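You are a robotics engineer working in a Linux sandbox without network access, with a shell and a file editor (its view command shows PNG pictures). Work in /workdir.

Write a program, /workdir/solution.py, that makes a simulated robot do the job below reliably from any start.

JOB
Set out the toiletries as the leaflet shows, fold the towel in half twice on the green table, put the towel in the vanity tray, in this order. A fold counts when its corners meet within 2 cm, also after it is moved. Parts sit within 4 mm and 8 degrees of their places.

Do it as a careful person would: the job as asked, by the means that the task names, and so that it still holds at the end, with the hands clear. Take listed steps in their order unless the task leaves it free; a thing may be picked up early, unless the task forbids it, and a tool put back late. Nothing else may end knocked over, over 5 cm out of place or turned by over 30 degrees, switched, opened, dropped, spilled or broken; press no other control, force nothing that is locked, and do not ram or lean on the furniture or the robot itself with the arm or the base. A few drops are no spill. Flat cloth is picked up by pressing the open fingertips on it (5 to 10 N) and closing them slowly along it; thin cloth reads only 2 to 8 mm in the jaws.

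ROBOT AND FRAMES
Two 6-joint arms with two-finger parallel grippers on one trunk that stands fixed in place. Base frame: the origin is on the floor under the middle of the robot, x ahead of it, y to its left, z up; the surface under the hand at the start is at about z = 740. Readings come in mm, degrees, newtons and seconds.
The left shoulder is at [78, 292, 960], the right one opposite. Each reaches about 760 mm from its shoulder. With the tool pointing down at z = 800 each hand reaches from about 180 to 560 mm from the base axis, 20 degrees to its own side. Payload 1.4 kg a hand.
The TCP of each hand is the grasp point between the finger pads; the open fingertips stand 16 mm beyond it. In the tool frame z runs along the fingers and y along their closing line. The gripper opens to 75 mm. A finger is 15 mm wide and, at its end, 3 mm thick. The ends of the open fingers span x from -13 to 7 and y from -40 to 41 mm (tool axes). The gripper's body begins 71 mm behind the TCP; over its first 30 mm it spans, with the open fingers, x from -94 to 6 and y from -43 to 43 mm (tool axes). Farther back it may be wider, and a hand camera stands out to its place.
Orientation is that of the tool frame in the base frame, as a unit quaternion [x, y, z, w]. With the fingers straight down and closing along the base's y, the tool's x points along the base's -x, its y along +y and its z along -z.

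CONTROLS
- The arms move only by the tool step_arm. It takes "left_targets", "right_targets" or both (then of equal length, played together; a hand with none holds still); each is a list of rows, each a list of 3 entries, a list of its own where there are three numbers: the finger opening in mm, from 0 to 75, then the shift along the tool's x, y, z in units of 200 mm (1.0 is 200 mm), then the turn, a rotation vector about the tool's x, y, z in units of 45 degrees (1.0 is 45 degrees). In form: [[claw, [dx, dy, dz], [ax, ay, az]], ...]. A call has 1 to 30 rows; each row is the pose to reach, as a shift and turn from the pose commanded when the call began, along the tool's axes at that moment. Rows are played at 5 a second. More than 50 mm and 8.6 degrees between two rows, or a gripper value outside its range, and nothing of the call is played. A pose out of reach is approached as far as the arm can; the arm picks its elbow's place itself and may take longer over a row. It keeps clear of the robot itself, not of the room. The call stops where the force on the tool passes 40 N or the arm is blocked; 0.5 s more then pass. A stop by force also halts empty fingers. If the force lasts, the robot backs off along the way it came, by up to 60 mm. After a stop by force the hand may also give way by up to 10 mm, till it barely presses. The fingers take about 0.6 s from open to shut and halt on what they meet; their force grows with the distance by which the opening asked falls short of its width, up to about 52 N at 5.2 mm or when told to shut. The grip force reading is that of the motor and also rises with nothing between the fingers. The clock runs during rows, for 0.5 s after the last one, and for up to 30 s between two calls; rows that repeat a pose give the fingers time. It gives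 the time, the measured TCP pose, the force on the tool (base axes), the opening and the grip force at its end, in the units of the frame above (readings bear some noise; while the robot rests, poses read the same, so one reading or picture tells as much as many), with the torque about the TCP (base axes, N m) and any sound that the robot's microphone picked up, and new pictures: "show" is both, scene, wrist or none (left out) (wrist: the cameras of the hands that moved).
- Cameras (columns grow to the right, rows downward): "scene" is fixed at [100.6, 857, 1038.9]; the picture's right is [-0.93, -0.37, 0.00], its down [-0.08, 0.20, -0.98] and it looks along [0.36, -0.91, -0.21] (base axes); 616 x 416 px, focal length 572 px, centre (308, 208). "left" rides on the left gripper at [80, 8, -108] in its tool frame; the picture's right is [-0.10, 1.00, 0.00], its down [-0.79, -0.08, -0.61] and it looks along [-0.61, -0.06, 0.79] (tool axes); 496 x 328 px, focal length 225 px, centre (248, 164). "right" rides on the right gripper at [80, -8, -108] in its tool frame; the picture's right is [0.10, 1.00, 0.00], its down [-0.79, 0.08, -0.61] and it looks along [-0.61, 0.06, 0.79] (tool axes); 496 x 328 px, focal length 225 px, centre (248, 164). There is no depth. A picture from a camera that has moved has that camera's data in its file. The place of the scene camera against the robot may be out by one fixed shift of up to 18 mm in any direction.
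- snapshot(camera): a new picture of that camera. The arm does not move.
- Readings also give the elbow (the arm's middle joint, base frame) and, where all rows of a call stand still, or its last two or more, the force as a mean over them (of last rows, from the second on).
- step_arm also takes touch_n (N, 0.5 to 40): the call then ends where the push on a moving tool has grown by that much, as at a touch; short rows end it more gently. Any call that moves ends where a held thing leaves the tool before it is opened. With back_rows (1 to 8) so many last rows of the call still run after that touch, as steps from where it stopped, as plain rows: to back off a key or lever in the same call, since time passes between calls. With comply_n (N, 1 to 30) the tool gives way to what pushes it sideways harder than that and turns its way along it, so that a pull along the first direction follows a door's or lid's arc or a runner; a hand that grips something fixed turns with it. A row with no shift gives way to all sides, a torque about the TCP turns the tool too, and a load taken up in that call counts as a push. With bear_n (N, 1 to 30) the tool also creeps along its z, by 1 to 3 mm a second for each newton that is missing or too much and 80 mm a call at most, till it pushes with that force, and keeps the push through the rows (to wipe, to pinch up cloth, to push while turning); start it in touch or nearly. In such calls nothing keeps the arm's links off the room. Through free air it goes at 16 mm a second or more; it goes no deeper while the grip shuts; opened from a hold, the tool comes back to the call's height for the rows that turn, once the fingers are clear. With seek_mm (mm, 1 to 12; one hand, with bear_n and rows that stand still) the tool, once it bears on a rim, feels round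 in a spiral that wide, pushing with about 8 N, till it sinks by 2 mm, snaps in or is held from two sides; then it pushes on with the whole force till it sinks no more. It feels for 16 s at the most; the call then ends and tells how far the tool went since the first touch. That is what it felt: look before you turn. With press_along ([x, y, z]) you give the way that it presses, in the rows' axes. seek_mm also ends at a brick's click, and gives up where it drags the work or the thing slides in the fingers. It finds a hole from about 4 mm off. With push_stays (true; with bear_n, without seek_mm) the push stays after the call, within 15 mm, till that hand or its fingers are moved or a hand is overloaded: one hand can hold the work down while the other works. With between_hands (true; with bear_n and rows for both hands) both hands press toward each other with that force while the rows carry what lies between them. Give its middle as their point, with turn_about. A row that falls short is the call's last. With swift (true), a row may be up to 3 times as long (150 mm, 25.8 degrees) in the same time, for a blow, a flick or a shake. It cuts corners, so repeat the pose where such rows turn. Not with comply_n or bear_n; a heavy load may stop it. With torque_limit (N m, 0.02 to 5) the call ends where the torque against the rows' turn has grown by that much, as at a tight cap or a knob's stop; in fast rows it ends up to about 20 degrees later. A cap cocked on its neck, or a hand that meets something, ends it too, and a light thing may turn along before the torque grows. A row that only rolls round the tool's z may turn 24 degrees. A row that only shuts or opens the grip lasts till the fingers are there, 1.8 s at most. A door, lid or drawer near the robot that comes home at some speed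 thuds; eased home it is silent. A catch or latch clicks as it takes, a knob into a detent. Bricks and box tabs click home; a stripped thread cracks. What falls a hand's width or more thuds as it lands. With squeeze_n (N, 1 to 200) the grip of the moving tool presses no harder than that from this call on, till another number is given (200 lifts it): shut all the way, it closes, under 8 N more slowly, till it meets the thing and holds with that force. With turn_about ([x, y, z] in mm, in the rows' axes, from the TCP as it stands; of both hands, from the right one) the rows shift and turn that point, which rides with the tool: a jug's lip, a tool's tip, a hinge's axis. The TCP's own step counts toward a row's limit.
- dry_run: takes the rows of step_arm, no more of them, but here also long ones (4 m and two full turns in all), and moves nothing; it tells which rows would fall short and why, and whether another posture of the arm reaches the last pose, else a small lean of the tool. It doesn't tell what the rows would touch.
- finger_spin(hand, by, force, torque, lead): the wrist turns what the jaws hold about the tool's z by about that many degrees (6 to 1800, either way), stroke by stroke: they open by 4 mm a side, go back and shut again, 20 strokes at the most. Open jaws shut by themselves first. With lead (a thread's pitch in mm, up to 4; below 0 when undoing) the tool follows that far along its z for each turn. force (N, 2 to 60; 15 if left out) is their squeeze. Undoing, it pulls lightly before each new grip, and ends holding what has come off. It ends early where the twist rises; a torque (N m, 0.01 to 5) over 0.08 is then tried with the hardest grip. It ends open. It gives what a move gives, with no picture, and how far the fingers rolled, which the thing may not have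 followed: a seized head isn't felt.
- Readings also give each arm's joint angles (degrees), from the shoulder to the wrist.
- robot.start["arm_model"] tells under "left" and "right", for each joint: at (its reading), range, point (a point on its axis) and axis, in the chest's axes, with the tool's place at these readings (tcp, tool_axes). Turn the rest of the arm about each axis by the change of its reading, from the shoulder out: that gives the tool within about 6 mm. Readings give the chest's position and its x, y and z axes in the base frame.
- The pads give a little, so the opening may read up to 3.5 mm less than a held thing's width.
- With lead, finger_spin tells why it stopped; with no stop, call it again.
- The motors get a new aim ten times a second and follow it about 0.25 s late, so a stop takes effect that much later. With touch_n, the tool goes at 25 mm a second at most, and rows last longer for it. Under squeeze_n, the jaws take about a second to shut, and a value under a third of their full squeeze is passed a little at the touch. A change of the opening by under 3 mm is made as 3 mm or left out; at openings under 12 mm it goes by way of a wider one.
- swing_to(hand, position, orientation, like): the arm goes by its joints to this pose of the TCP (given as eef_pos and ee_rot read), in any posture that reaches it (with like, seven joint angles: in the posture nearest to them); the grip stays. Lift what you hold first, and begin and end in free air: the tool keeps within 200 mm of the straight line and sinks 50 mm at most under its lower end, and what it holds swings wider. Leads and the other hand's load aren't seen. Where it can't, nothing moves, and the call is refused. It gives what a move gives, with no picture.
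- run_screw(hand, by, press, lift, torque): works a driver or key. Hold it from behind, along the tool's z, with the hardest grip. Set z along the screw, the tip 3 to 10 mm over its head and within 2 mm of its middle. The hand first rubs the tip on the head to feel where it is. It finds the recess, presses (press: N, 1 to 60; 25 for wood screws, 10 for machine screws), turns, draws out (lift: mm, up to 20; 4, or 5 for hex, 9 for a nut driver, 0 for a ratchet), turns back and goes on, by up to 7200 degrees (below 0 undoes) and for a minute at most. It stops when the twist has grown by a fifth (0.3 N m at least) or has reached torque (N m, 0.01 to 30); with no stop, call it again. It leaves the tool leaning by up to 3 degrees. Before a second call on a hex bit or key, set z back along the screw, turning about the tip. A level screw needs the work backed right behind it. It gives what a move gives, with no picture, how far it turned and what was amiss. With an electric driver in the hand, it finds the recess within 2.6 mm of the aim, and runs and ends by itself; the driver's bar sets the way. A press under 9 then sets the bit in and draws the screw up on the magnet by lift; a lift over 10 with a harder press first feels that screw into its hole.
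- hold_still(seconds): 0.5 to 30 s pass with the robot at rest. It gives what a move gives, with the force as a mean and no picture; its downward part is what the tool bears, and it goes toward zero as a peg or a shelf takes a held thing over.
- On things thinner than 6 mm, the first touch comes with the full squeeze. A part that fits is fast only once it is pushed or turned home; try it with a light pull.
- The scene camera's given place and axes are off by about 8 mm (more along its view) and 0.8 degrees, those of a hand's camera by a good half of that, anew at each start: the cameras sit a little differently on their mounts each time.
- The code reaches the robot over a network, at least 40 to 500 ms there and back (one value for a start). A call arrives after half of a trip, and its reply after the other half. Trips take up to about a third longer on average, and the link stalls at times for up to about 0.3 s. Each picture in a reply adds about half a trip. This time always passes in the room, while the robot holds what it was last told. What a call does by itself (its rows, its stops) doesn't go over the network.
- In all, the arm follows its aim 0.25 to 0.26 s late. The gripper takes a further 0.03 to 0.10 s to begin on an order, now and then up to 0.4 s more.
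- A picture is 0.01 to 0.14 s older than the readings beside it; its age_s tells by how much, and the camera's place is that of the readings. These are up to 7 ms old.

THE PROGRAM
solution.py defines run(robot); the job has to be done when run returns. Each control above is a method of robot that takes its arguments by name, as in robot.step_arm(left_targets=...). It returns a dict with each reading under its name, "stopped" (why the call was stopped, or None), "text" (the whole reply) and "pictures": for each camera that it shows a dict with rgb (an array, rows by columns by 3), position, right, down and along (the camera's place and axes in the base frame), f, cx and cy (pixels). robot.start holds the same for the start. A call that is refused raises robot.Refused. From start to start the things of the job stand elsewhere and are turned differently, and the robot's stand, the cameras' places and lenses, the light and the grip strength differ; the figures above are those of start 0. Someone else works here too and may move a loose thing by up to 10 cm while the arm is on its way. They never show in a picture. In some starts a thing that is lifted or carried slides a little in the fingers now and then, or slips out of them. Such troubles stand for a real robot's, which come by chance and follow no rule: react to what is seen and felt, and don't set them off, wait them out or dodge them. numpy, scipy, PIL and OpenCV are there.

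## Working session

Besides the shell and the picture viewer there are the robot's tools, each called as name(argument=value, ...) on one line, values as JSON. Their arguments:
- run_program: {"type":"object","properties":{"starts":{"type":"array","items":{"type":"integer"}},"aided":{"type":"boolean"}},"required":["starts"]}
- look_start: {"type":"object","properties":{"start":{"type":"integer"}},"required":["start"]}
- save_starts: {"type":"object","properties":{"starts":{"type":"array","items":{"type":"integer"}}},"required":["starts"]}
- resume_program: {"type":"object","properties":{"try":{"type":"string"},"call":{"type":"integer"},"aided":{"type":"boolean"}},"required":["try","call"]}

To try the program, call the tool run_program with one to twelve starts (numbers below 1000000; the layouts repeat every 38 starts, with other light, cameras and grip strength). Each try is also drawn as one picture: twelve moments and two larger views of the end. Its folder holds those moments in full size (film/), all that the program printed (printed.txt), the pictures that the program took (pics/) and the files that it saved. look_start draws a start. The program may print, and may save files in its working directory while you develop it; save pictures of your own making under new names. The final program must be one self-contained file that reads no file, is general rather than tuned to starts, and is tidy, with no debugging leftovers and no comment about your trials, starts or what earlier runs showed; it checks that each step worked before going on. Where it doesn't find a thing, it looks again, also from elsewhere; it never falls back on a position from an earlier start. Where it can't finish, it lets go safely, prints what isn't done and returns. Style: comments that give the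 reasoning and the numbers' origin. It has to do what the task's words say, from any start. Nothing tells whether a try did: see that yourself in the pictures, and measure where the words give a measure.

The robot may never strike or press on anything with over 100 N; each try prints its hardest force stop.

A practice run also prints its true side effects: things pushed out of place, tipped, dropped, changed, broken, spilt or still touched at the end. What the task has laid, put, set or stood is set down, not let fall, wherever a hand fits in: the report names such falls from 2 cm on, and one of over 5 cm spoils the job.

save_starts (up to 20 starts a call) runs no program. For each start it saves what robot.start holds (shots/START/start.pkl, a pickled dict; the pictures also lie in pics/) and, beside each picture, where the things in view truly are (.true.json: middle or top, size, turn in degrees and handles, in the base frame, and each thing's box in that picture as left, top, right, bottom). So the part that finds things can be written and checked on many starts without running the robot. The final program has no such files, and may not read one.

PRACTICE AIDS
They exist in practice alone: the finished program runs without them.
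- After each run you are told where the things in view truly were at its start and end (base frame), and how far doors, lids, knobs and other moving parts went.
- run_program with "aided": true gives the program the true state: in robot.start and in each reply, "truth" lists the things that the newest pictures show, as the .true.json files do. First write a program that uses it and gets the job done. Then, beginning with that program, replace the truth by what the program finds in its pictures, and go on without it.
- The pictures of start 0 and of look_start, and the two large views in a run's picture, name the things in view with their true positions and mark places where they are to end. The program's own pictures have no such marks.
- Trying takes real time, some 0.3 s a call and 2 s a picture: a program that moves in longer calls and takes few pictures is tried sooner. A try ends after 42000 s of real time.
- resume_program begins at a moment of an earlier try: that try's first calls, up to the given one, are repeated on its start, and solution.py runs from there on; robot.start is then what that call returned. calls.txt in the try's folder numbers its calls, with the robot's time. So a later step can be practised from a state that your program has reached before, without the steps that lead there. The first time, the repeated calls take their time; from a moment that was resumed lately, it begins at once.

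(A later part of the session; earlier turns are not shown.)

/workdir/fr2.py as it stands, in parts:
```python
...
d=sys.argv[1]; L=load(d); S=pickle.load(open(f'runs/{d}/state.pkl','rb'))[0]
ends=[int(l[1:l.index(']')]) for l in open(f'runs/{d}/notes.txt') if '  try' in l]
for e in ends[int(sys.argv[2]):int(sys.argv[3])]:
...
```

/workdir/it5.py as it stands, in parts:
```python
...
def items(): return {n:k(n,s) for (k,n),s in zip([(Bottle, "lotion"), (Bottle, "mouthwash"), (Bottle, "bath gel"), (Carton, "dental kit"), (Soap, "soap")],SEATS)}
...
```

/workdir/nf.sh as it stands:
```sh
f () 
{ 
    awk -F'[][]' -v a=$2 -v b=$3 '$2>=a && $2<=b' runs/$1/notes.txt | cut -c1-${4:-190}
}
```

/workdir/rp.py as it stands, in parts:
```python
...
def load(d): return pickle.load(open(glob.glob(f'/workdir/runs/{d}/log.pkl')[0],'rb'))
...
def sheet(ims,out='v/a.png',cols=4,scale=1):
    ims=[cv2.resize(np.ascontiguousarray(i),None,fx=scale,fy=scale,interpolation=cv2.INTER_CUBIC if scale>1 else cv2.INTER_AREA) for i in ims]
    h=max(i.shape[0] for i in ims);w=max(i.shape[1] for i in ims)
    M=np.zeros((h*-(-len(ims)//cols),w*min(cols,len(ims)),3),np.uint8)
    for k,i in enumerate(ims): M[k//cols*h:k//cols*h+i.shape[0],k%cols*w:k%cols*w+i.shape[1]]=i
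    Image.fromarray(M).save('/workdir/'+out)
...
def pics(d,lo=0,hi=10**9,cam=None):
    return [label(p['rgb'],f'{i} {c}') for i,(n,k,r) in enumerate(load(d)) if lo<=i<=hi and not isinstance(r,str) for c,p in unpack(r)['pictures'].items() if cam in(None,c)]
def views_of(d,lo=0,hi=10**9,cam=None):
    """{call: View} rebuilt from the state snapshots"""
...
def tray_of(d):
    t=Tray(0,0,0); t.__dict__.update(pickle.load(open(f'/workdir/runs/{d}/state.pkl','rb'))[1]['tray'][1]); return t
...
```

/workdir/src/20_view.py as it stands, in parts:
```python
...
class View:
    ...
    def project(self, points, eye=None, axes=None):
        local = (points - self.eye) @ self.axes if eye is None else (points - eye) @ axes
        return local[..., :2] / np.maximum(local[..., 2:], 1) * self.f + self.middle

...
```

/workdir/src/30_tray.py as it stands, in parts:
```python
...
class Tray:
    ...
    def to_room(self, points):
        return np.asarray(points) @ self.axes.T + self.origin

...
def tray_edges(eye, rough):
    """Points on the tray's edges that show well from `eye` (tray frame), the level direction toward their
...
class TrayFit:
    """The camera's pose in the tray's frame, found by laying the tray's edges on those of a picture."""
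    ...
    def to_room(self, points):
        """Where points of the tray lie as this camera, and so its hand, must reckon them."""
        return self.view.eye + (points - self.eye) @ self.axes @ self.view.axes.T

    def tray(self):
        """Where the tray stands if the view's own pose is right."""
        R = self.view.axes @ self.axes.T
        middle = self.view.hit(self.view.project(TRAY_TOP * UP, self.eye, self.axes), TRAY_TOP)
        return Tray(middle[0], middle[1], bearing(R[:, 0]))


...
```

```bash
cd /workdir && cat src/30_tray.py && cat rp.py
```

```text
# ---------------------------------------------------------------- the tray

# The tray's own frame: origin on the floor under its middle, x along the row of wells from the soap's
# toward the bottles', y from that row toward the towel's compartment. Sizes as measured on the tray.
TRAY_HALF = np.array([138.0, 142.0])
TRAY_TOP = TABLE_Z + 24
TRAY_FLOOR = TABLE_Z + 6
BAY_MIDDLE, BAY_HALF = np.array([0.0, 34.0]), np.array([130.0, 100.0])
WELL_Y = -104.0
ROUND_WELLS = [(110.0, 16.4), (60.0, 16.4), (10.0, 16.4), (-100.0, 24.6)]  # x, radius
SQUARE_WELL_X, SQUARE_WELL_HALF = -40.0, np.array([12.3, 18.3])
SEATS = np.array([[x, WELL_Y, TRAY_TOP - depth] for x, depth in ((110, 16), (60, 16), (10, 16), (-40, 16), (-100, 6))])
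BEVEL = 0.7  # rims are rounded, so their dark side shows this much wider


class Tray:
    """Where the tray stands."""

    def __init__(self, x, y, yaw):
        self.origin, self.yaw, self.axes = np.array([x, y, 0.0]), yaw, turn(yaw * UP)

    def to_room(self, points):
        return np.asarray(points) @ self.axes.T + self.origin

    def to_own(self, points):
        return (points - self.origin) @ self.axes

    def ground(self, point):
        """The height on which a thing stands here."""
        own = self.to_own(point)[:2]
        for seat in SEATS:
            if norm(own - seat[:2]) < 8:
                return seat[2]
        if (np.abs(own - BAY_MIDDLE) < BAY_HALF).all():
            return TRAY_FLOOR
        return TRAY_TOP if (np.abs(own) < TRAY_HALF).all() else TABLE_Z


def tray_edges(eye, rough):
    """Points on the tray's edges that show well from `eye` (tray frame), the level direction toward their
    brighter or wooden side, and whether they stand against the table. The light comes from above, so
    tops are bright and walls dark; a wall seen nearly edge-on blurs two edges and is left out."""
    points, sides, outer = [], [], []

    def add(xy, side, z, shows, outline=False):
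        points.append(at(xy, z)[shows])
        sides.append(at(side, 0.0)[shows])
        outer.append(np.full(shows.sum(), outline))

    def facing(xy, normal):
        return ((eye[:2] - xy) * normal).sum(1) / (eye[2] - TRAY_TOP)

    def rectangle(middle, half, count):
        normal = np.repeat([[1, 0], [0, 1], [-1, 0], [0, -1]], count, 0)
        along = np.tile(np.linspace(-1, 1, count + 2)[1:-1], 4)[:, None] * normal[:, ::-1]
        return middle + (normal + along) * half, normal

    xy, out = rectangle(0, TRAY_HALF, 28)
    add(xy, -out, TRAY_TOP, facing(xy, out) < -0.02, True)
    add(xy, -out, TABLE_Z, facing(xy, out) > (-0.02 if rough else 0.3), True)
    if rough:  # from far off, only the outline cannot be mistaken for another edge
        return np.concatenate(points), np.concatenate(sides), np.concatenate(outer)
    add(xy, -out, TRAY_TOP, facing(xy, out) > 0.3)
    for middle, half, count in ((BAY_MIDDLE, BAY_HALF, 24), ([SQUARE_WELL_X, WELL_Y], SQUARE_WELL_HALF, 4)):
        xy, out = rectangle(middle, half + BEVEL, count)
        add(xy, out, TRAY_TOP, facing(xy, -out) > 0.25)
    out = heading(np.arange(0, 360, 18))[:, :2]
    for x, radius in ROUND_WELLS:
        xy = [x, WELL_Y] + (radius + BEVEL) * out
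        add(xy, out, TRAY_TOP, (facing(xy, -out) > 0.25) | (radius < 20))  # the deep wells are dark all round
    return np.concatenate(points), np.concatenate(sides), np.concatenate(outer)


class TrayFit:
    """The camera's pose in the tray's frame, found by laying the tray's edges on those of a picture."""

    def __init__(self, view, tray, reaches=(20, 12, 8, 6, 4, 2.5, 2), trust=0.05):
        self.view = view
        eye, axes = tray.to_own(view.eye), tray.axes.T @ view.axes
        warmth = view.rgb[..., 0] - view.rgb[..., 1]

        def camera(x):  # turns are in fifths of a degree, about a millimetre on the table
            return eye + x[:3], turn(x[3:6] / 5) @ axes

        x = np.zeros(7)
        for reach in reaches:
            points, sides, outer = tray_edges(camera(x)[0], reach > 10)
            pixels = view.project(points, *camera(x))
            along = unit(view.project(points + np.cross(sides, UP), *camera(x)) - pixels)
            across = view.project(points + sides, *camera(x)) - pixels
            across = unit(across - along * (across * along).sum(1, keepdims=True))
            offsets = np.arange(-reach - 3, reach + 3.1, 0.5)
            lines = pixels[:, None] + offsets[:, None] * across[:, None]
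            values = np.where(outer[:, None], pick(warmth, lines), pick(view.light, lines))
            slopes = ndimage.gaussian_filter1d(values, 1.5, axis=1, order=1)[:, 5:-5]
            red, free = pick(view.red, lines), pick(view.free, lines) > 0.9
            beyond = np.where(outer[:, None], red[:, :-10] < 0.17, red[:, :-10] > 0.3)
            found, height = strongest(slopes * (beyond & (red[:, 10:] > 0.3) & free[:, 10:] & free[:, :-10]),
                                      offsets[5:-5])
            seen = height > 0.8
            points, across, inner = points[seen], across[seen], ~outer[seen]
            edge = pixels[seen] + found[seen, None] * across

            def misses(x):  # blur moves a light-to-dark edge toward the dark, by about 0.3 px
                miss = ((view.project(points, *camera(x)) - edge) * across).sum(1) + inner * (x[6] - 0.3)
                return np.r_[miss, trust * x[:6], 3 * x[6]]

            x, J, miss = robust_fit(misses, x, len(points), max(reach / 6, 0.4))
        self.eye, self.axes = camera(x)
        self.spread = 0.4 ** 2 * np.linalg.inv(J.T @ J)[:6, :6]
        agree = np.abs(miss) < 0.7
        wells = (np.abs(points[:, 1] - WELL_Y) < 28) & (np.abs(points[:, 0]) < 130)
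        self.count, self.wells = agree.sum(), (agree & wells).sum()
        self.fair = self.count + 5 > 0.2 * free.all(1).sum()  # enough where a load hides much of the tray
        self.good = self.count > max(50, 0.7 * len(agree)) and self.wells > max(16, 0.6 * wells.sum())

    def to_room(self, points):
        """Where points of the tray lie as this camera, and so its hand, must reckon them."""
        return self.view.eye + (points - self.eye) @ self.axes @ self.view.axes.T

    def tray(self):
        """Where the tray stands if the view's own pose is right."""
        R = self.view.axes @ self.axes.T
        middle = self.view.hit(self.view.project(TRAY_TOP * UP, self.eye, self.axes), TRAY_TOP)
        return Tray(middle[0], middle[1], bearing(R[:, 0]))


def robust_fit(misses, x, count, scale, rounds=5):
    """Gauss-Newton steps in which the first `count` misses weigh less the farther they exceed `scale`."""
    for _ in range(rounds):
        miss = misses(x)
        weight = np.ones(len(miss))
        weight[:count] = (1 + (miss[:count] / scale) ** 2) ** -0.5
        J = np.array([misses(x + 0.01 * step) - miss for step in np.eye(len(x))]).T / 0.01 * weight[:, None]
        x = x - np.linalg.lstsq(J, miss * weight, rcond=None)[0]
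    return x, J, misses(x)[:count]


def spot_tray(view):
    """The best place for a tray-sized square of wood with green around it, and its score (1 is perfect)."""
    cells = grid(np.arange(100, 950, 8.0), np.arange(-750, 750, 8.0))
    wood, table = (view.sample(image, at(cells, TRAY_TOP - 8)) for image in (view.wood(), view.table()))
    around = at(grid(*[np.arange(-272, 273, 8.0)] * 2), 0.0)
    best = []
    for yaw in range(-45, 45, 5):
        out = np.abs(around @ turn(yaw * UP)).max(2)
        inside, ring = (out < 140).astype(np.float32), ((out > 140) & (out < 190)).astype(np.float32)
        score = (cv2.filter2D(wood, -1, inside - ring, borderType=cv2.BORDER_CONSTANT)
                 + cv2.filter2D(table, -1, 0.5 * ring - inside, borderType=cv2.BORDER_CONSTANT))
        best.append((score.max() / (inside + 0.5 * ring).sum(), *cells.reshape(-1, 2)[score.argmax()], yaw))
    return max(best)


def find_tray(view):
    """Fit the tray with no guess. Its outline is nearly square, so the wells tell which way it faces."""
    score, x, y, yaw = spot_tray(view)
    if score < 0.2:
        return None
    fit = max((TrayFit(view, Tray(x, y, yaw + quarter)) for quarter in (0, 90, 180, -90)), key=lambda f: f.wells)
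    return fit if fit.good else None


# ---------------------------------------------------------------- calibration

# Likely sizes of Arm.errors: the wrist's joints are read worst.
ERROR_SIZES = np.array([0.6, 0.8, 0.8, 3, 3, 3, 10, 6, 6, 0.4, 0.4, 0.4, 5, 5, 5])


def fingertip_pixels(views):
    """The open fingers are the only thing that stays put and dark in all of a hand's pictures."""
    mean = np.mean([view.rgb.max(2) for view in views], 0)
    arm, tips = views[0].arm, []
    for column, row in views[0].project(TIP_MARKS, arm.eye, arm.eye_axes).astype(int):
        window = mean[row - 30:row + 35, column - 35:column + 35]
        dark = cv2.resize(window, None, fx=4, fy=4) < (np.percentile(window, 2) + np.percentile(window, 60)) / 2
        labels = ndimage.label(dark)[0]
        rows, columns = np.nonzero(labels == np.bincount(labels[-1], minlength=2)[1:].argmax() + 1)
        if not len(rows):
            raise Failure("the fingers do not show in the %s camera" % arm.name)
        tips.append([column - 35.5 + (columns[rows < rows.min() + 10].mean() + 0.5) / 4, row - 30.5 + rows.min() / 4])
    return np.array(tips)


def adjust(tray, fits, tips):
    """Choose the arms' errors and the tray's place that best explain all fits and fingertip pixels."""
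    arms = list(dict.fromkeys(fit.view.arm for fit in fits))
    own = {arm: [fit for fit in fits if fit.view.arm is arm] for arm in arms}
    # What the model leaves unexplained: about 0.4 mm and 0.08 degrees a view.
    weights = {arm: np.array([np.linalg.inv(np.linalg.cholesky(fit.spread + 0.4 ** 2 * np.eye(6))) for fit in own[arm]])
               for arm in arms}

    def misses(x):
        place, seen, rest = Tray(*x[:3]), [], []
        for arm, errors in zip(arms, x[3:].reshape(-1, 15)):
            arm.errors = errors
            eyes, axes = arm.camera(*arm.pose(np.array([fit.view.q for fit in own[arm]])))
            turns = turn_of(place.axes.T @ axes @ np.array([fit.axes.T for fit in own[arm]]))
            seen.append(apply(weights[arm], np.c_[place.to_own(eyes) - [fit.eye for fit in own[arm]], 5 * turns]))
            rest.append(errors / ERROR_SIZES)
            if arm in tips:
                rest.append((own[arm][0].view.project(TIP_MARKS, *arm.mount()) - tips[arm]).ravel() / 0.4)
        return np.concatenate([np.concatenate(seen).ravel()] + rest)

    x = np.concatenate([[*tray.origin[:2], tray.yaw]] + [arm.errors for arm in arms])
    for scale in (30, 3):
        x, _, miss = robust_fit(misses, x, 6 * len(fits), scale, rounds=4)
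    if len(tips) == 2: note("adjust", norm(miss.reshape(-1, 6)), x)  #dbg
    for fit in fits:
        fit.view.place()
    return Tray(*x[:3])


def calibration_postures(view, tray, count):
    """Postures of the view's arm that show the tray and between them tell most about the arm's errors."""
    arm = view.arm
    q = np.random.default_rng(0).uniform([-40, -5, 45, 20, 55, -85], [40, 55, 125, 84, 125, 85], (12000, 6))
    q[:, 0] += arm.axes[0, 2] * bearing(tray.origin - arm.base)
    p, R = arm.pose(q)
    balls = hand_balls(OPEN)
    room = p[:, None] + balls[:, :3] @ R.transpose(0, 2, 1)
    own = tray.to_own(room)
    # The room is not mapped yet: stay high, short of the leaflet, near the tray and off the other arm.
    safe = ((room[..., 2] - balls[:, 3] > 885) & (own[..., 0] < 110) & (own[..., 1] - balls[:, 3] > -260)
            & (room[..., 0] > 190) & (room[..., 1] * np.sign(arm.base[1]) > -130)).all(1)
    marks = tray.to_room(at(grid([-120, -40, 40, 120], [-130, -80, 30, 130]).reshape(-1, 2), TRAY_TOP))

    def pixels(q):
        eyes, axes = arm.camera(*arm.pose(q))
        return view.project(marks, eyes[:, None], axes)

    q = q[safe]
    shown = pick(view.free, pixels(q))
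    keep = shown.mean(1) >= min(0.75, np.sort(shown.mean(1))[-60:].min(initial=1))
    q, shown = q[keep], shown[keep]
    errors, before, slopes = arm.errors, pixels(q), []
    for step in np.diag(0.1 * ERROR_SIZES):
        arm.errors = errors + step
        slopes.append((10 * (pixels(q) - before) * shown[..., None]).reshape(len(q), -1))
    arm.errors = errors
    gains = np.einsum("ink,jnk->nij", slopes, slopes)
    known, chosen = np.eye(15), []
    for _ in range(min(count, len(q))):
        worth = np.linalg.slogdet(known + gains)[1]
        worth[chosen] = -np.inf
        chosen.append(worth.argmax())
        known = known + gains[chosen[-1]]
    return sorted(q[chosen], key=lambda angles: angles[5])


def calibrate(body):
    """Find the tray and use it as the gauge for both arms. Returns it and the views taken."""
    views, first = [], None
    for arm in body.arms:
        body.anchor(arm)
    for left, right in ((25, 25), (0, 45), (50, 5), (-25, 20)):
        body.swing({body.left: PARKED + [left, 0, 0, 0, 0, 0], body.right: PARKED + [right, 0, 0, 0, 0, 0]})
        views += [body.look(arm) for arm in body.arms]
        first = max(filter(None, map(find_tray, views[-2:])), key=lambda fit: fit.wells, default=None)
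        if first and first.wells > 35:
            break
    else:
        raise Failure("the vanity tray was not found")
    fits, tips = [first], {}
    tray = adjust(first.tray(), fits, tips)
    for arm in sorted(body.arms, key=lambda arm: arm is not first.view.arm):
        own = [view for view in views if view.arm is arm]
        for q in calibration_postures(own[0], tray, 7):
            body.swing({other: q if other is arm else PARKED for other in body.arms})
            own.append(body.look(arm))
            views.append(own[-1])
            fit = TrayFit(own[-1], tray)
            note("cal view", arm.name, q, fit.count, fit.wells, fit.good)  #dbg
            fit = fit if fit.good else find_tray(own[-1])
            if fit and abs(wrap(fit.tray().yaw - tray.yaw)) < 30:
                fits.append(fit)
                tray = adjust(tray, fits, tips)
        if sum(fit.view.arm is arm for fit in fits) < 3:
            raise Failure("the %s camera could not measure the tray" % arm.name)
        tips[arm] = fingertip_pixels(own)
        tray = adjust(tray, fits, tips)
    for view in views:
        view.place()
    return tray, views


"""offline helpers: load the sources and replay a logged try"""
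import glob,pickle,sys,numpy as np,cv2
from PIL import Image
np.set_printoptions(linewidth=200,suppress=True,precision=2)
for _f in sorted(glob.glob('/workdir/src/[0-9]*.py')): exec(compile(open(_f).read(),_f,'exec'))
if 'run' not in globals(): run=None
exec(open('/workdir/src/dev.py').read())
NOTES=_NOTES
class End(BaseException): pass
def unpack(r):
    return dict(r,pictures={k:dict(v,rgb=cv2.imdecode(v['rgb'],1)) for k,v in r['pictures'].items()})
def load(d): return pickle.load(open(glob.glob(f'/workdir/runs/{d}/log.pkl')[0],'rb'))
class Replay:
    class Refused(Exception): pass
    def __init__(s,d,stop=None): s.L=load(d); s.i=0; s.start=unpack(s.L[0][2]); s.stop=stop or len(s.L)
    def __getattr__(s,n):
        def f(**k):
            s.i+=1
            if s.i>=min(len(s.L),s.stop+1) or s.L[s.i][0]!=n: raise End(f'{s.i} {n}')
            r=s.L[s.i][2]
            if isinstance(r,str): raise s.Refused(r)
            return unpack(r)
        return f
def sheet(ims,out='v/a.png',cols=4,scale=1):
    ims=[cv2.resize(np.ascontiguousarray(i),None,fx=scale,fy=scale,interpolation=cv2.INTER_CUBIC if scale>1 else cv2.INTER_AREA) for i in ims]
    h=max(i.shape[0] for i in ims);w=max(i.shape[1] for i in ims)
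    M=np.zeros((h*-(-len(ims)//cols),w*min(cols,len(ims)),3),np.uint8)
    for k,i in enumerate(ims): M[k//cols*h:k//cols*h+i.shape[0],k%cols*w:k%cols*w+i.shape[1]]=i
    Image.fromarray(M).save('/workdir/'+out)
def label(im,t):
    im=np.ascontiguousarray(im).copy(); cv2.putText(im,str(t),(4,14),0,0.5,(255,255,0)); return im
def pics(d,lo=0,hi=10**9,cam=None):
    return [label(p['rgb'],f'{i} {c}') for i,(n,k,r) in enumerate(load(d)) if lo<=i<=hi and not isinstance(r,str) for c,p in unpack(r)['pictures'].items() if cam in(None,c)]
def views_of(d,lo=0,hi=10**9,cam=None):
    """{call: View} rebuilt from the state snapshots"""
    snaps,objs=pickle.load(open(f'/workdir/runs/{d}/state.pkl','rb')); out={}
    for i,(n,k,r) in enumerate(load(d)):
        if not lo<=i<=hi or isinstance(r,str) or i not in snaps: continue
        for c,p in unpack(r)['pictures'].items():
            if c=='scene' or cam not in(None,c): continue
            a=Arm.__new__(Arm); a.__dict__.update(snaps[i-1 if i-1 in snaps else i][c=='right']); out[i]=View(a,p); out[i].raw=p['rgb']
    return out
def tray_of(d):
    t=Tray(0,0,0); t.__dict__.update(pickle.load(open(f'/workdir/runs/{d}/state.pkl','rb'))[1]['tray'][1]); return t
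def truth_at(d,call):
    _T.clear()
    for n,k,r in load(d)[:call+1]:
        if not isinstance(r,str): _keep(dict(r,pictures={}))
```

```bash
cd /workdir && cat > ck0.py <<'E'
from rp import *
d='021_start29'
V=views_of(d,234,241); tray=tray_of(d); print(tray.origin,tray.yaw)
ims=[]
for i,v in V.items():
    f=TrayFit(v,tray); t=f.tray(); print(i,f.count,f.wells,f.good,t.origin,t.yaw,tray.to_room(f.eye)-v.eye, v.eye)
    f2=TrayFit(v,tray,(8,6,4,2.5,2),trust=0.3); t=f2.tray(); print('  ',f2.count,f2.wells,f2.good,t.origin,t.yaw,tray.to_room(f2.eye)-v.eye)
    im=cv2.resize(v.raw,None,fx=2,fy=2)
    P=tray_edges(f.eye,False)[0]
    for px in v.project(P,f.eye,f.axes): cv2.circle(im,tuple(np.rint(px*2+.5).astype(int)),1,(255,0,0),-1)
    ims.append(im[:450,150:850])
sheet(ims,cols=2)
E
python3 ck0.py
```

```text
[ 578.64 -169.52    0.  ] 0.31047039057884296
238 74 22 True [ 580.07 -175.68    0.  ] 1.7324665364580045 [ -7.18  16.7  -11.76] [ 381.02 -325.46 1056.88]
   62 6 False [ 577.77 -171.07    0.  ] 0.2773474267808072 [ 1.06  1.21 -0.44]
241 136 16 False [ 577.59 -169.26    0.  ] 0.56826216367456 [ 0.34  0.56 -0.59] [ 350.54 -159.89 1055.91]
   136 16 False [ 577.66 -169.27    0.  ] 0.5389382030282749 [ 0.51  0.31 -0.47]
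```

View /workdir/v/a.png

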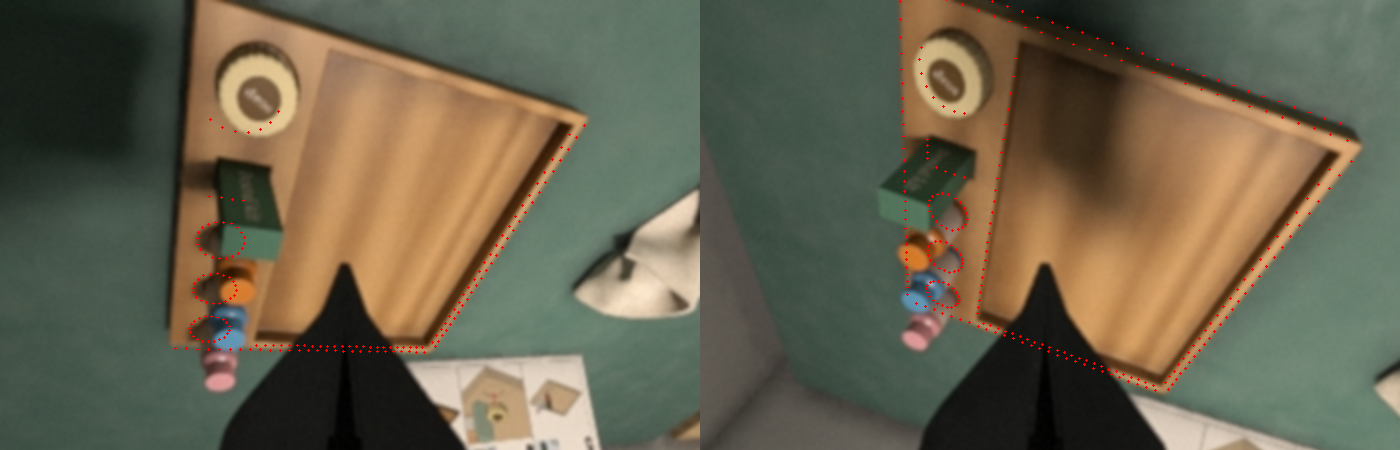

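```bash
cd /workdir && source nf.sh; f 021_start19 60 130 150 | tail -14; f 021_start21 205 226 150 | grep -v -E "nudge|lower"; grep -E "plan|TROUBLE|STOPPED|SLID" runs/021_start2/notes.txt | cut -c1-150; for s in 2 5 9 14 15 17 21 24 25 28 29; do echo -n "$s: "; awk '/gripped/{printf "%s ",substr($3,1,4)} /  try/{printf "|"}' runs/021_start$s/notes.txt; echo; done; cat pl1.py | head -30; python3 - <<'E'
from rp import *
sheet(pics('021_start19',66,130)[:10],cols=5,scale=.5)
E
```

```text
[66] find lotion 0.24 [0.31 0.67] [186.  277.2 751.5] [ 0.76 -0.65  0.01] [0.24]
[66] find mouthwash 0.61 [0.62 0.96] [405.3 117.9 741.8] [0. 0. 1.] [0.61]
[66] rest mouthwash 0.59 [0.61 0.96] [405.7 117.7 740.7] off truth [-1.3 -0.   0.7  0.   0. ]
[66] find bath gel 0.54 [0.56 0.94] [396.7 296.  744.7] [-0.01 -0.03  1.  ] [0.54]
[66] rest bath gel 0.48 [0.5  0.96] [397.5 295.  740.6] off truth [-2.   1.2  0.6  0.   0. ]
[66] find dental kit 0.51 [0.56 0.86] [440.6  66.4 740.6] [ 0.01 -0.    1.  ] [0.5  0.47 0.44 0.29]
[66] rest dental kit 0.50 [0.56 0.86] [441.1  66.2 740.2] off truth [-1.7  0.6  0.2 -0.3  0. ]
[66] find soap 0.70 [0.71 0.97] [544.7 -27.1 742. ] [-0.01  0.01  1.  ] [0.7]
[66] rest soap 0.68 [0.69 0.97] [545.4 -27.4 740.5] off truth [-0.2 -0.7  0.5  0.   0. ]
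[103] Traceback (most recent call last):
[103] real 183.40 cpu 31.23
[210] at well soap 0.56 [0.6  0.91] [ 0.16 -0.34  0.2 ] truth [-0. -0. -0. -0. -0.]
[218] tray 2 2 [ 575.5 -183.3    0. ] -0.11
[218] at well lotion 0.41 [0.43 0.94] [-7.03  4.42 -0.15] truth [-1.  1. -0. -0. -0.]
[218]    leaning 0.42 [-2.05 15.59 -1.01] [-0.05 -0.16  0.99]
[218] at well mouthwash 0.44 [0.46 0.94] [-4.61  3.94 -0.01] truth [-0. -0. -0. -0. -0.]
[218]    leaning 0.46 [8.28 8.72 2.74] [-0.21 -0.07  0.98]
[218] at well bath gel 0.37 [0.39 0.93] [-2.92  4.78  0.11] truth [ 0.  1. -0. -0. -0.]
[218]    leaning 0.42 [7.73 0.25 8.84] [-0.23  0.05  0.97]
[218] at well dental kit 0.35 [0.38 0.88] [-3.36  3.05  0.25] truth [ 1.  -0.  -0.   0.1 -0. ]
[218] at well soap 0.36 [0.44 0.76] [-0.28 -0.35  0.13] truth [-0. -0. -0. -0. -0.]
[218] plan lotion right pitch 35.00 yaws -18.65 15.00 cost 140.28 direct
[222] rest lotion 0.25 [0.27 0.89] [ 692.8 -275.8  747.3] off truth [ 6.8  4.5 -1.3  0.   0. ]
[225] TROUBLE the lotion is no longer where it was
[102] plan lotion right pitch 10.00 yaws -29.64 0.00 cost 6.21 direct
[133] plan mouthwash right pitch 10.00 yaws 65.82 0.00 cost 7.49 direct
[165] plan bath gel right pitch 10.00 yaws 41.93 0.00 cost 8.45 direct
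[195] plan dental kit right pitch 0.00 yaws -14.60 0.00 cost 3.71 direct
[228] plan soap right pitch -10.00 yaws -32.70 15.00 cost 72.13 [-15. -15. 746.]
[253] plan soap right pitch 10.00 yaws 14.38 0.00 cost 15.01 direct
[288] plan dental kit right pitch 0.00 yaws 2.57 0.00 cost 1.71 direct
[318] plan soap right pitch 10.00 yaws -3.96 0.00 cost 17.81 direct
[332] TROUBLE the soap was not gripped
[340] plan lotion right pitch 5.00 yaws 28.50 30.00 cost 36.10 direct
[353] in hand [0.36 0.39 0.37 0.37 0.35 0.32 0.49] [-4.74 -1.03 -4.4 ] [6.93 2.41] SLID
[371] plan soap right pitch 15.00 yaws -2.81 0.00 cost 30.97 direct
2: loti |mout |bath |dent |soap soap |dent |soap the loti |soap |
5: loti |mout |bath |dent |soap ||
9: loti |mout |bath ||dent ||soap |
14: loti |mout |
15: loti |mout |bath |dent |soap ||
17: loti |mout |bath |dent |soap |
21: loti |mout |bath |dent |soap |mout ||
24: loti |mout |bath ||dent |soap ||
25: loti |mout |bath |dent |soap |
28: loti |mout |bath |dent |soap |
29: loti |mout |bath |dent |soap |loti loti ||loti loti ||||||||||
from rp import *
class Rb: pass
d='017_start19'
for d in ('017_start19','017_start34','017_start1'):
    rb=Rb(); L=load(d); call=[i for i in range(46) if L[i][0]=='step_arm'][-1] if len(L)>46 else 43
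    rb.start=L[call][2]
    room=resume_room(rb,d,call); tray=room.tray; A=room.body.left if tray.yaw>20 else room.body.right
    X=Toiletries.__new__(Toiletries); X.room=room; X.body=room.body
    it=Bottle('lotion',110,16); seat=tray.to_room(it.seat); print(d,seat,norm((seat-A.base)[:2]),A.errors)
    for hold in (46,54):
      it.hold=hold
      for pitch in (35,40,45,50,55,60,65):
        p,R=X.grasp(it,seat,np.eye(3),tool(bearing(seat-A.base),pitch))
        q,ok=A.solve(p,R); q2,ok2=A.solve(p+45*UP,R)
        print(hold,pitch,q,ok,q2[2].round(),ok2,room.clearance(A,p,R,48,['arms']).round(1))
```

View /workdir/v/a.png

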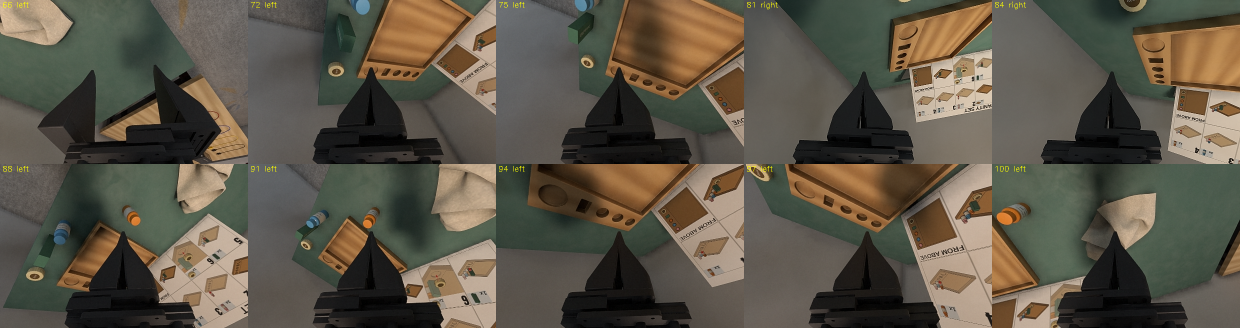

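```bash
cd /workdir && source nf.sh; f 021_start2 278 345 150 | grep -v -E "nudge|lower|mouth |in hand"; cat lay.py | head -30; cat pl0.py; ls shots | tr '\n' ' '
```

```text
[280] at well soap 0.58 [0.62 0.91] [ 0.2  -0.49  0.04] truth [-0. -1.  0. -0. -0.]
[288] tray 2 2 [ 413.4 -182.     0. ] -0.53
[288] at well lotion 0.35 [0.44 0.71] [-1.07 -1.44  0.08] truth [-1.  1. -0. -0. -0.]
[288] at well mouthwash 0.40 [0.51 0.71] [ 0.22 -1.55  0.05] truth [ 0.  1. -0. -0. -0.]
[288] at well bath gel 0.39 [0.49 0.72] [ 1.04 -1.5   0.48] truth [ 1. -0. -0. -0. -0.]
[288] at well dental kit 0.38 [0.41 0.88] [-3.6   4.99  0.15] truth [-0.  -0.  -0.   0.5 -0. ]
[288]    leaning 0.50 [-4.65  4.76 10.11] [-0.02 -0.03  1.  ]
[288] at well soap 0.38 [0.43 0.84] [-2.1   3.4   0.33] truth [-0. -1. -0. -0. -0.]
[288]    leaning 0.56 [-4.97  3.75 12.11] [ 0.07 -0.06  1.  ]
[288] plan dental kit right pitch 0.00 yaws 2.57 0.00 cost 1.71 direct
[292] rest dental kit 0.43 [0.46 0.89] [ 373.2 -282.4  758.2] off truth [-0.4  2.  10.2  1.4  0. ]
[296]   near score 0.60
[298] gripped dental kit 0.63 33.70 34.00 hand off [ 0.13 -0.38  0.84] item [  3.06   0.4  -11.94]
[304]   off truth [ 3.1  0.3 -0.6  0.8  0. ]
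[309]   try [1. 0.] J3 107
[318] at well dental kit 0.53 [0.57 0.89] [ 1.94 -0.73 -0.37] truth [-0.  -0.  -0.   0.5 -0. ]
[318] plan soap right pitch 10.00 yaws -3.96 0.00 cost 17.81 direct
[323] rest soap 0.53 [0.56 0.91] [ 306.  -282.9  769.9] off truth [-5.8  2.6 11.9  0.   0. ]
[327]   near score 0.54
[329] gripped soap 0.61 0.00 46.00 hand off [ 1.18 -2.48  0.34] item [  4.81  -0.14 -10.35]
[332] TROUBLE the soap was not gripped
[340] tray 2 2 [ 412.4 -181.4    0. ] 0.26
[340] at well lotion 0.40 [0.43 0.9 ] [-9.14  5.34  0.69] truth [-1.  1. -0. -0. -0.]
[340]    leaning 0.46 [-2.85  7.54  5.56] [-0.15 -0.04  0.99]
[340] at well mouthwash 0.37 [0.49 0.65] [ 0.13 -1.95 -0.06] truth [-0.  1. -0. -0. -0.]
[340] at well bath gel 0.40 [0.48 0.74] [ 0.71 -1.19  0.2 ] truth [ 1.  0. -0. -0. -0.]
[340] at well dental kit 0.31 [0.44 0.58] [ 0.44 -2.75 -0.36] truth [-0.  -0.  -0.  -0.3 -0. ]
[340] at well soap 0.41 [0.46 0.86] [-0.98 -3.06 -0.24] truth [-0. -0. -0. -0. -0.]
[340]    leaning 0.46 [ 1.15 -4.44 -5.48] [-0.03  0.03  1.  ]
[340] plan lotion right pitch 5.00 yaws 28.50 30.00 cost 36.10 direct
[344] rest lotion 0.37 [0.4  0.89] [ 528.5 -282.   753.7] off truth [ 0.8 -0.4  5.2  0.   0. ]
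import json,glob,numpy as np
for s in range(38):
    T={}
    for f in glob.glob(f'shots/{s}/**/*.true.json',recursive=True):
        d=json.load(open(f)); d=d if isinstance(d,list) else d.get('things',d.get('truth'))
        for t in d: T[t['name']+('_top' if 'top' in t else '')]=t
    t=T.get('vanity tray_top')
    if not t: print(s,'?'); continue
    a=np.radians(t['yaw']+90); R=np.array([[np.cos(a),-np.sin(a)],[np.sin(a),np.cos(a)]])
    own=lambda p:((np.array(p[:2])-t['top'][:2])@R+[0,34]).round().astype(int).tolist()
    print(s,[int(t['top'][0]),int(t['top'][1]-34)],' '.join(k[:2]+str(own(v['centre'])).replace(' ','') for k,v in sorted(T.items()) if 'centre' in v and 'tray' not in k))
"""plan feasibility on all layouts from the true places"""
from rp import *
import rp,json,time
for S in map(int,sys.argv[1:]):
    start=pickle.load(open(f'shots/{S}/start.pkl','rb')); T={}
    for f in glob.glob(f'shots/{S}/pics/*.true.json')+glob.glob(f'shots/{S}/*.true.json'):
        j=json.load(open(f))
        for t in (j if isinstance(j,list) else j.get('things') or sum((v for v in j.values() if isinstance(v,list)),[])): T[t['name']+('_top' if 'top' in t else '')]=t
    class Rb: pass
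    Rb.start=start; body=Body(Rb)
    t=T['vanity tray']; tray=Tray(*t['centre'][:2],wrap(t['yaw']+90,180))
    room=Room.__new__(Room); room.body=body; room.tray=tray; room.chart=c=Chart([-400,-850],[1300,1300],5.); own=tray.to_own(at(c.cells,0.))
    room.air=c.depth((own[...,1]>-345)&(own[...,0]<460)); room.stand=c.depth((own[...,0]>150)&(own[...,1]>-160))
    X=Toiletries.__new__(Toiletries); X.room=room; X.body=body
    X.items=[k(n,s) for (k,n),s in zip([(Bottle, "lotion"), (Bottle, "mouthwash"), (Bottle, "bath gel"), (Carton, "dental kit"), (Soap, "soap")],SEATS)]
    for it in X.items:
        t=T[rp._NAMES[it.name]]; it.foot=at(t['centre'],740.); it.axes=turn((t['yaw']-90)*UP)
    out=[];t0=time.time()
    for it in X.items:
        for k in range(3):
            X.chart_items()
            try: arm,g,goal,axes=X.plan(it)
            except Failure as e: out.append('FAIL'); it.foot,it.axes=tray.to_room(it.seat),tray.axes; break
            w=NOTES[-1].split(); i=w.index('pitch'); out.append('%s%d(%d)'%(w[i-1][0],float(w[i+1]),float(w[i+6]))+('' if 'direct' in w else '>'))
            it.foot,it.axes=goal,axes
            if 'direct' in w: break
    print(S,tray.origin[:2],' '.join(out).replace('> ','>'),'%.0fs'%(time.time()-t0),flush=True)
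0 1 10 11 12 13 14 15 16 17 18 19 2 20 21 22 23 24 25 26 27 28 29 3 30 31 32 33 34 35 36 37 38 39 4 5 6 7 8 9 
```

```bash
cd /workdir && python3 lay.py | cut -c1-150; cat ed.py; cat build.py; cat exp/e10.py
```

```text
0 [520, -125] ba[-199,-46] de[-47,-233] lo[-149,310] mo[-53,279] to[-37,390] wr[-202,128]
1 [620, -125] ba[-171,-153] de[-220,-21] lo[-190,194] mo[-177,50] to[-84,497] wr[-76,-279]
2 [420, -175] ba[-29,232] de[-184,-32] le[275,148] lo[-91,-212] mo[-115,292] to[-111,417] wr[-206,-99]
3 [570, -175] ba[-46,264] de[-187,-30] lo[-167,294] mo[-128,-174] to[-33,489] wr[-198,-211]
4 [570, -225] ba[-207,77] de[-195,260] lo[-142,208] mo[-194,5] to[-13,402] wr[-120,-224]
5 [570, -175] ba[-177,93] de[-185,39] lo[-197,159] mo[-146,303] to[-52,377] wr[-91,-206]
6 [570, -175] ba[-181,18] de[-209,-136] lo[-151,229] mo[-175,123] to[-4,484] wr[-89,-227]
7 [570, -175] ba[-201,-58] de[-185,-196] lo[-118,310] mo[-206,27] to[-37,492] wr[-127,219]
8 [470, -75] ba[-189,118] de[-177,215] lo[-115,238] mo[-16,-196] to[-69,402] wr[-203,6]
9 [420, -225] ba[-162,326] de[-184,43] le[286,50] lo[-181,116] mo[-41,292] to[-22,388] wr[-77,-290]
10 [570, -225] ba[-199,21] de[-36,-235] lo[-150,298] mo[-117,-265] to[-80,467] wr[-200,-148]
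11 [520, -225] ba[-162,181] de[-185,-98] lo[-190,30] mo[-225,187] to[-60,403] wr[-135,-207]
12 [470, -275] ba[-172,-103] de[-90,-183] lo[-180,305] mo[17,294] to[-55,473] wr[-102,-265]
13 [470, -125] ba[-198,-35] de[-184,-218] lo[-200,240] mo[-186,45] to[20,414] wr[-210,-110]
14 [520, -225] ba[-208,-40] de[-185,70] lo[-115,294] mo[-181,-146] to[-24,457] wr[-67,206]
15 [570, -175] ba[-110,-218] de[-223,-157] lo[-5,289] mo[-198,96] to[20,458] wr[-189,-36]
16 [470, -175] ba[-203,38] de[-204,-165] lo[-135,280] mo[-79,303] to[-25,500] wr[-79,-180]
17 [420, -75] ba[-134,273] de[-207,-3] lo[-77,219] mo[-60,-194] to[-111,472] wr[-206,-193]
18 [520, -225] ba[-115,-186] de[-160,-290] lo[-90,238] mo[-176,108] to[4,414] wr[-186,-59]
19 [573, 199] ba[-86,208] de[-216,16] lo[-230,282] mo[-205,78] to[22,424] wr[-209,-122]
20 [520, -275] ba[-187,100] de[-201,15] lo[-175,223] mo[-210,-62] to[-73,471] wr[-154,-251]
21 [570, -175] ba[-116,193] de[-61,-211] lo[-174,-5] mo[-153,297] to[-46,395] wr[-202,-101]
22 [570, -175] ba[-150,-260] de[-225,182] lo[-192,-2] mo[-118,219] to[-98,468] wr[-198,-154]
23 [470, -175] ba[-182,-104] de[-178,-9] lo[-162,212] mo[-204,-216] to[-97,365] wr[-128,-198]
24 [470, -75] ba[-180,47] de[-201,-7] lo[-96,190] mo[-168,285] to[-45,451] wr[-175,-224]
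25 [520, -275] ba[-192,108] de[-176,-78] lo[-106,313] mo[-27,-181] to[-30,430] wr[-172,-223]
26 [470, -275] ba[-43,304] de[-204,-137] lo[-90,232] mo[-102,-183] to[-43,386] wr[-191,-13]
27 [520, -125] ba[-145,339] de[-206,52] lo[-214,174] mo[-127,273] to[-18,406] wr[-195,-175]
28 [470, -175] ba[-226,204] de[-187,-34] lo[-192,133] mo[-17,241] to[-90,412] wr[-101,-195]
29 [570, -175] ba[-185,-28] de[-109,-211] lo[-200,222] mo[-180,-82] to[-33,397] wr[-13,-205]
30 [520, -275] ba[-180,213] de[-169,-219] lo[-169,-54] mo[-180,33] to[-26,360] wr[-227,-41]
31 [570, -175] ba[-140,201] de[-187,16] lo[-53,202] mo[-28,-226] to[-53,513] wr[-214,-118]
32 [570, -175] ba[-192,-6] de[-175,-108] lo[-155,280] mo[-73,281] to[-30,458] wr[-174,-199]
33 [470, -175] ba[-150,313] de[-36,216] le[262,116] lo[-175,172] mo[-186,85] to[-97,485] wr[-111,-233]
34 [538, 234] ba[-183,23] de[-194,-32] le[302,117] lo[-196,-105] mo[-204,101] to[-25,449] wr[-140,-236]
35 [520, -125] ba[-165,178] de[-88,182] lo[-52,-193] mo[-178,11] to[-72,419] wr[-188,-120]
36 [620, -125] ba[-180,242] de[-146,-230] lo[-55,242] mo[-181,125] to[-60,457] wr[-189,-77]
37 [520, -125] ba[-202,103] de[-206,6] lo[-142,278] mo[-40,204] to[-39,459] wr[-201,-126]
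def sub(f,*pairs):
    f='/workdir/'+f; s=open(f).read()
    for a,b in zip(pairs[::2],pairs[1::2]):
        assert s.count(a)==1,(s.count(a),a)
        s=s.replace(a,b)
    open(f,'w').write(s)
def between(f,a,b,new):
    f='/workdir/'+f; s=open(f).read(); assert s.count(a)==1,(s.count(a),a); i=s.index(a); j=s.index(b,i) if b else len(s)
    open(f,'w').write(s[:i]+new+s[j:])
"""build.py [exp file] | build.py final"""
import sys,glob
arg=sys.argv[1] if len(sys.argv)>1 else None
src=''.join(open(f).read() for f in sorted(glob.glob('/workdir/src/[0-9]*.py')))
if arg=='final':
    src=''.join(l for l in src.splitlines(True) if not l.rstrip().endswith('#dbg')).rstrip()+'\n'
else:
    if arg: src+=open(arg).read()
    src+=open('/workdir/src/dev.py').read()
compile(src,'solution.py','exec')
open('/workdir/solution.py','w').write(src)
def run(robot):
    body = Body(robot); keep(body=body)
    tray, views = calibrate(body)
    room = Room(body, tray, views); keep(tray=tray, room=room)
    X = Toiletries(room, views)
    X.set_out()
    room.park(*body.arms)
```

```bash
cd /workdir && python3 - <<'E'
from rp import *
import json
ims=[]
for S in range(38):
    for f in glob.glob(f'shots/{S}/**/*.true.json',recursive=True):
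        d=json.load(open(f)); d=d if isinstance(d,list) else d.get('things',d.get('truth'))
        for t in d:
            if t['name']=='dental kit' and S<3: print(S,f,t)
for s,c in ((2,206),(29,186),(5,None),(9,None),(15,None),(17,None)):
    d=f'021_start{s}'
    ln=[l for l in open(f'runs/{d}/notes.txt') if 'rest dental' in l]
    c=int(ln[1][1:ln[1].index(']')])
    ims+= [p[:260,120:380] for p in pics(d,c,c+4)[:2]]
sheet(ims,cols=6,scale=.8)
E
```

```text
0 shots/0/pics/000_scene.true.json {'name': 'dental kit', 'centre': [473.0, -358.0, 785.0], 'size': [34.0, 22.0, 90.0], 'yaw': 52.0, 'tilt': 0, 'foot_top_z': [740.0, 830.0], 'box': [346, 181, 364, 222]}
0 shots/0/pics/000_right.true.json {'name': 'dental kit', 'centre': [473.0, -358.0, 785.0], 'size': [34.0, 22.0, 90.0], 'yaw': 52.0, 'tilt': 0, 'foot_top_z': [740.0, 830.0], 'box': [58, 142, 112, 188]}
0 shots/0/pics/000_left.true.json {'name': 'dental kit', 'centre': [473.0, -358.0, 785.0], 'size': [34.0, 22.0, 90.0], 'yaw': 52.0, 'tilt': 0, 'foot_top_z': [740.0, 830.0], 'box': [0, 175, 33, 214]}
1 shots/1/pics/000_scene.true.json {'name': 'dental kit', 'centre': [400.0, -146.0, 785.0], 'size': [34.0, 22.0, 90.0], 'yaw': -89.0, 'tilt': 0, 'foot_top_z': [740.0, 830.0], 'box': [395, 191, 413, 245]}
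1 shots/1/pics/000_right.true.json {'name': 'dental kit', 'centre': [400.0, -146.0, 785.0], 'size': [34.0, 22.0, 90.0], 'yaw': -89.0, 'tilt': 0, 'foot_top_z': [740.0, 830.0], 'box': [279, 91, 320, 136]}
1 shots/1/pics/000_left.true.json {'name': 'dental kit', 'centre': [400.0, -146.0, 785.0], 'size': [34.0, 22.0, 90.0], 'yaw': -89.0, 'tilt': 0, 'foot_top_z': [740.0, 830.0], 'box': [37, 142, 102, 189]}
2 shots/2/pics/000_scene.true.json {'name': 'dental kit', 'centre': [236.0, -207.0, 785.0], 'size': [34.0, 22.0, 90.0], 'yaw': 74.0, 'tilt': 0, 'foot_top_z': [740.0, 830.0], 'box': [329, 217, 337, 225]}
2 shots/2/pics/000_right.true.json {'name': 'dental kit', 'centre': [236.0, -207.0, 785.0], 'size': [34.0, 22.0, 90.0], 'yaw': 74.0, 'tilt': 0, 'foot_top_z': [740.0, 830.0]}
2 shots/2/pics/000_left.true.json {'name': 'dental kit', 'centre': [236.0, -207.0, 785.0], 'size': [34.0, 22.0, 90.0], 'yaw': 74.0, 'tilt': 0, 'foot_top_z': [740.0, 830.0], 'box': [0, 41, 72, 79]}
```

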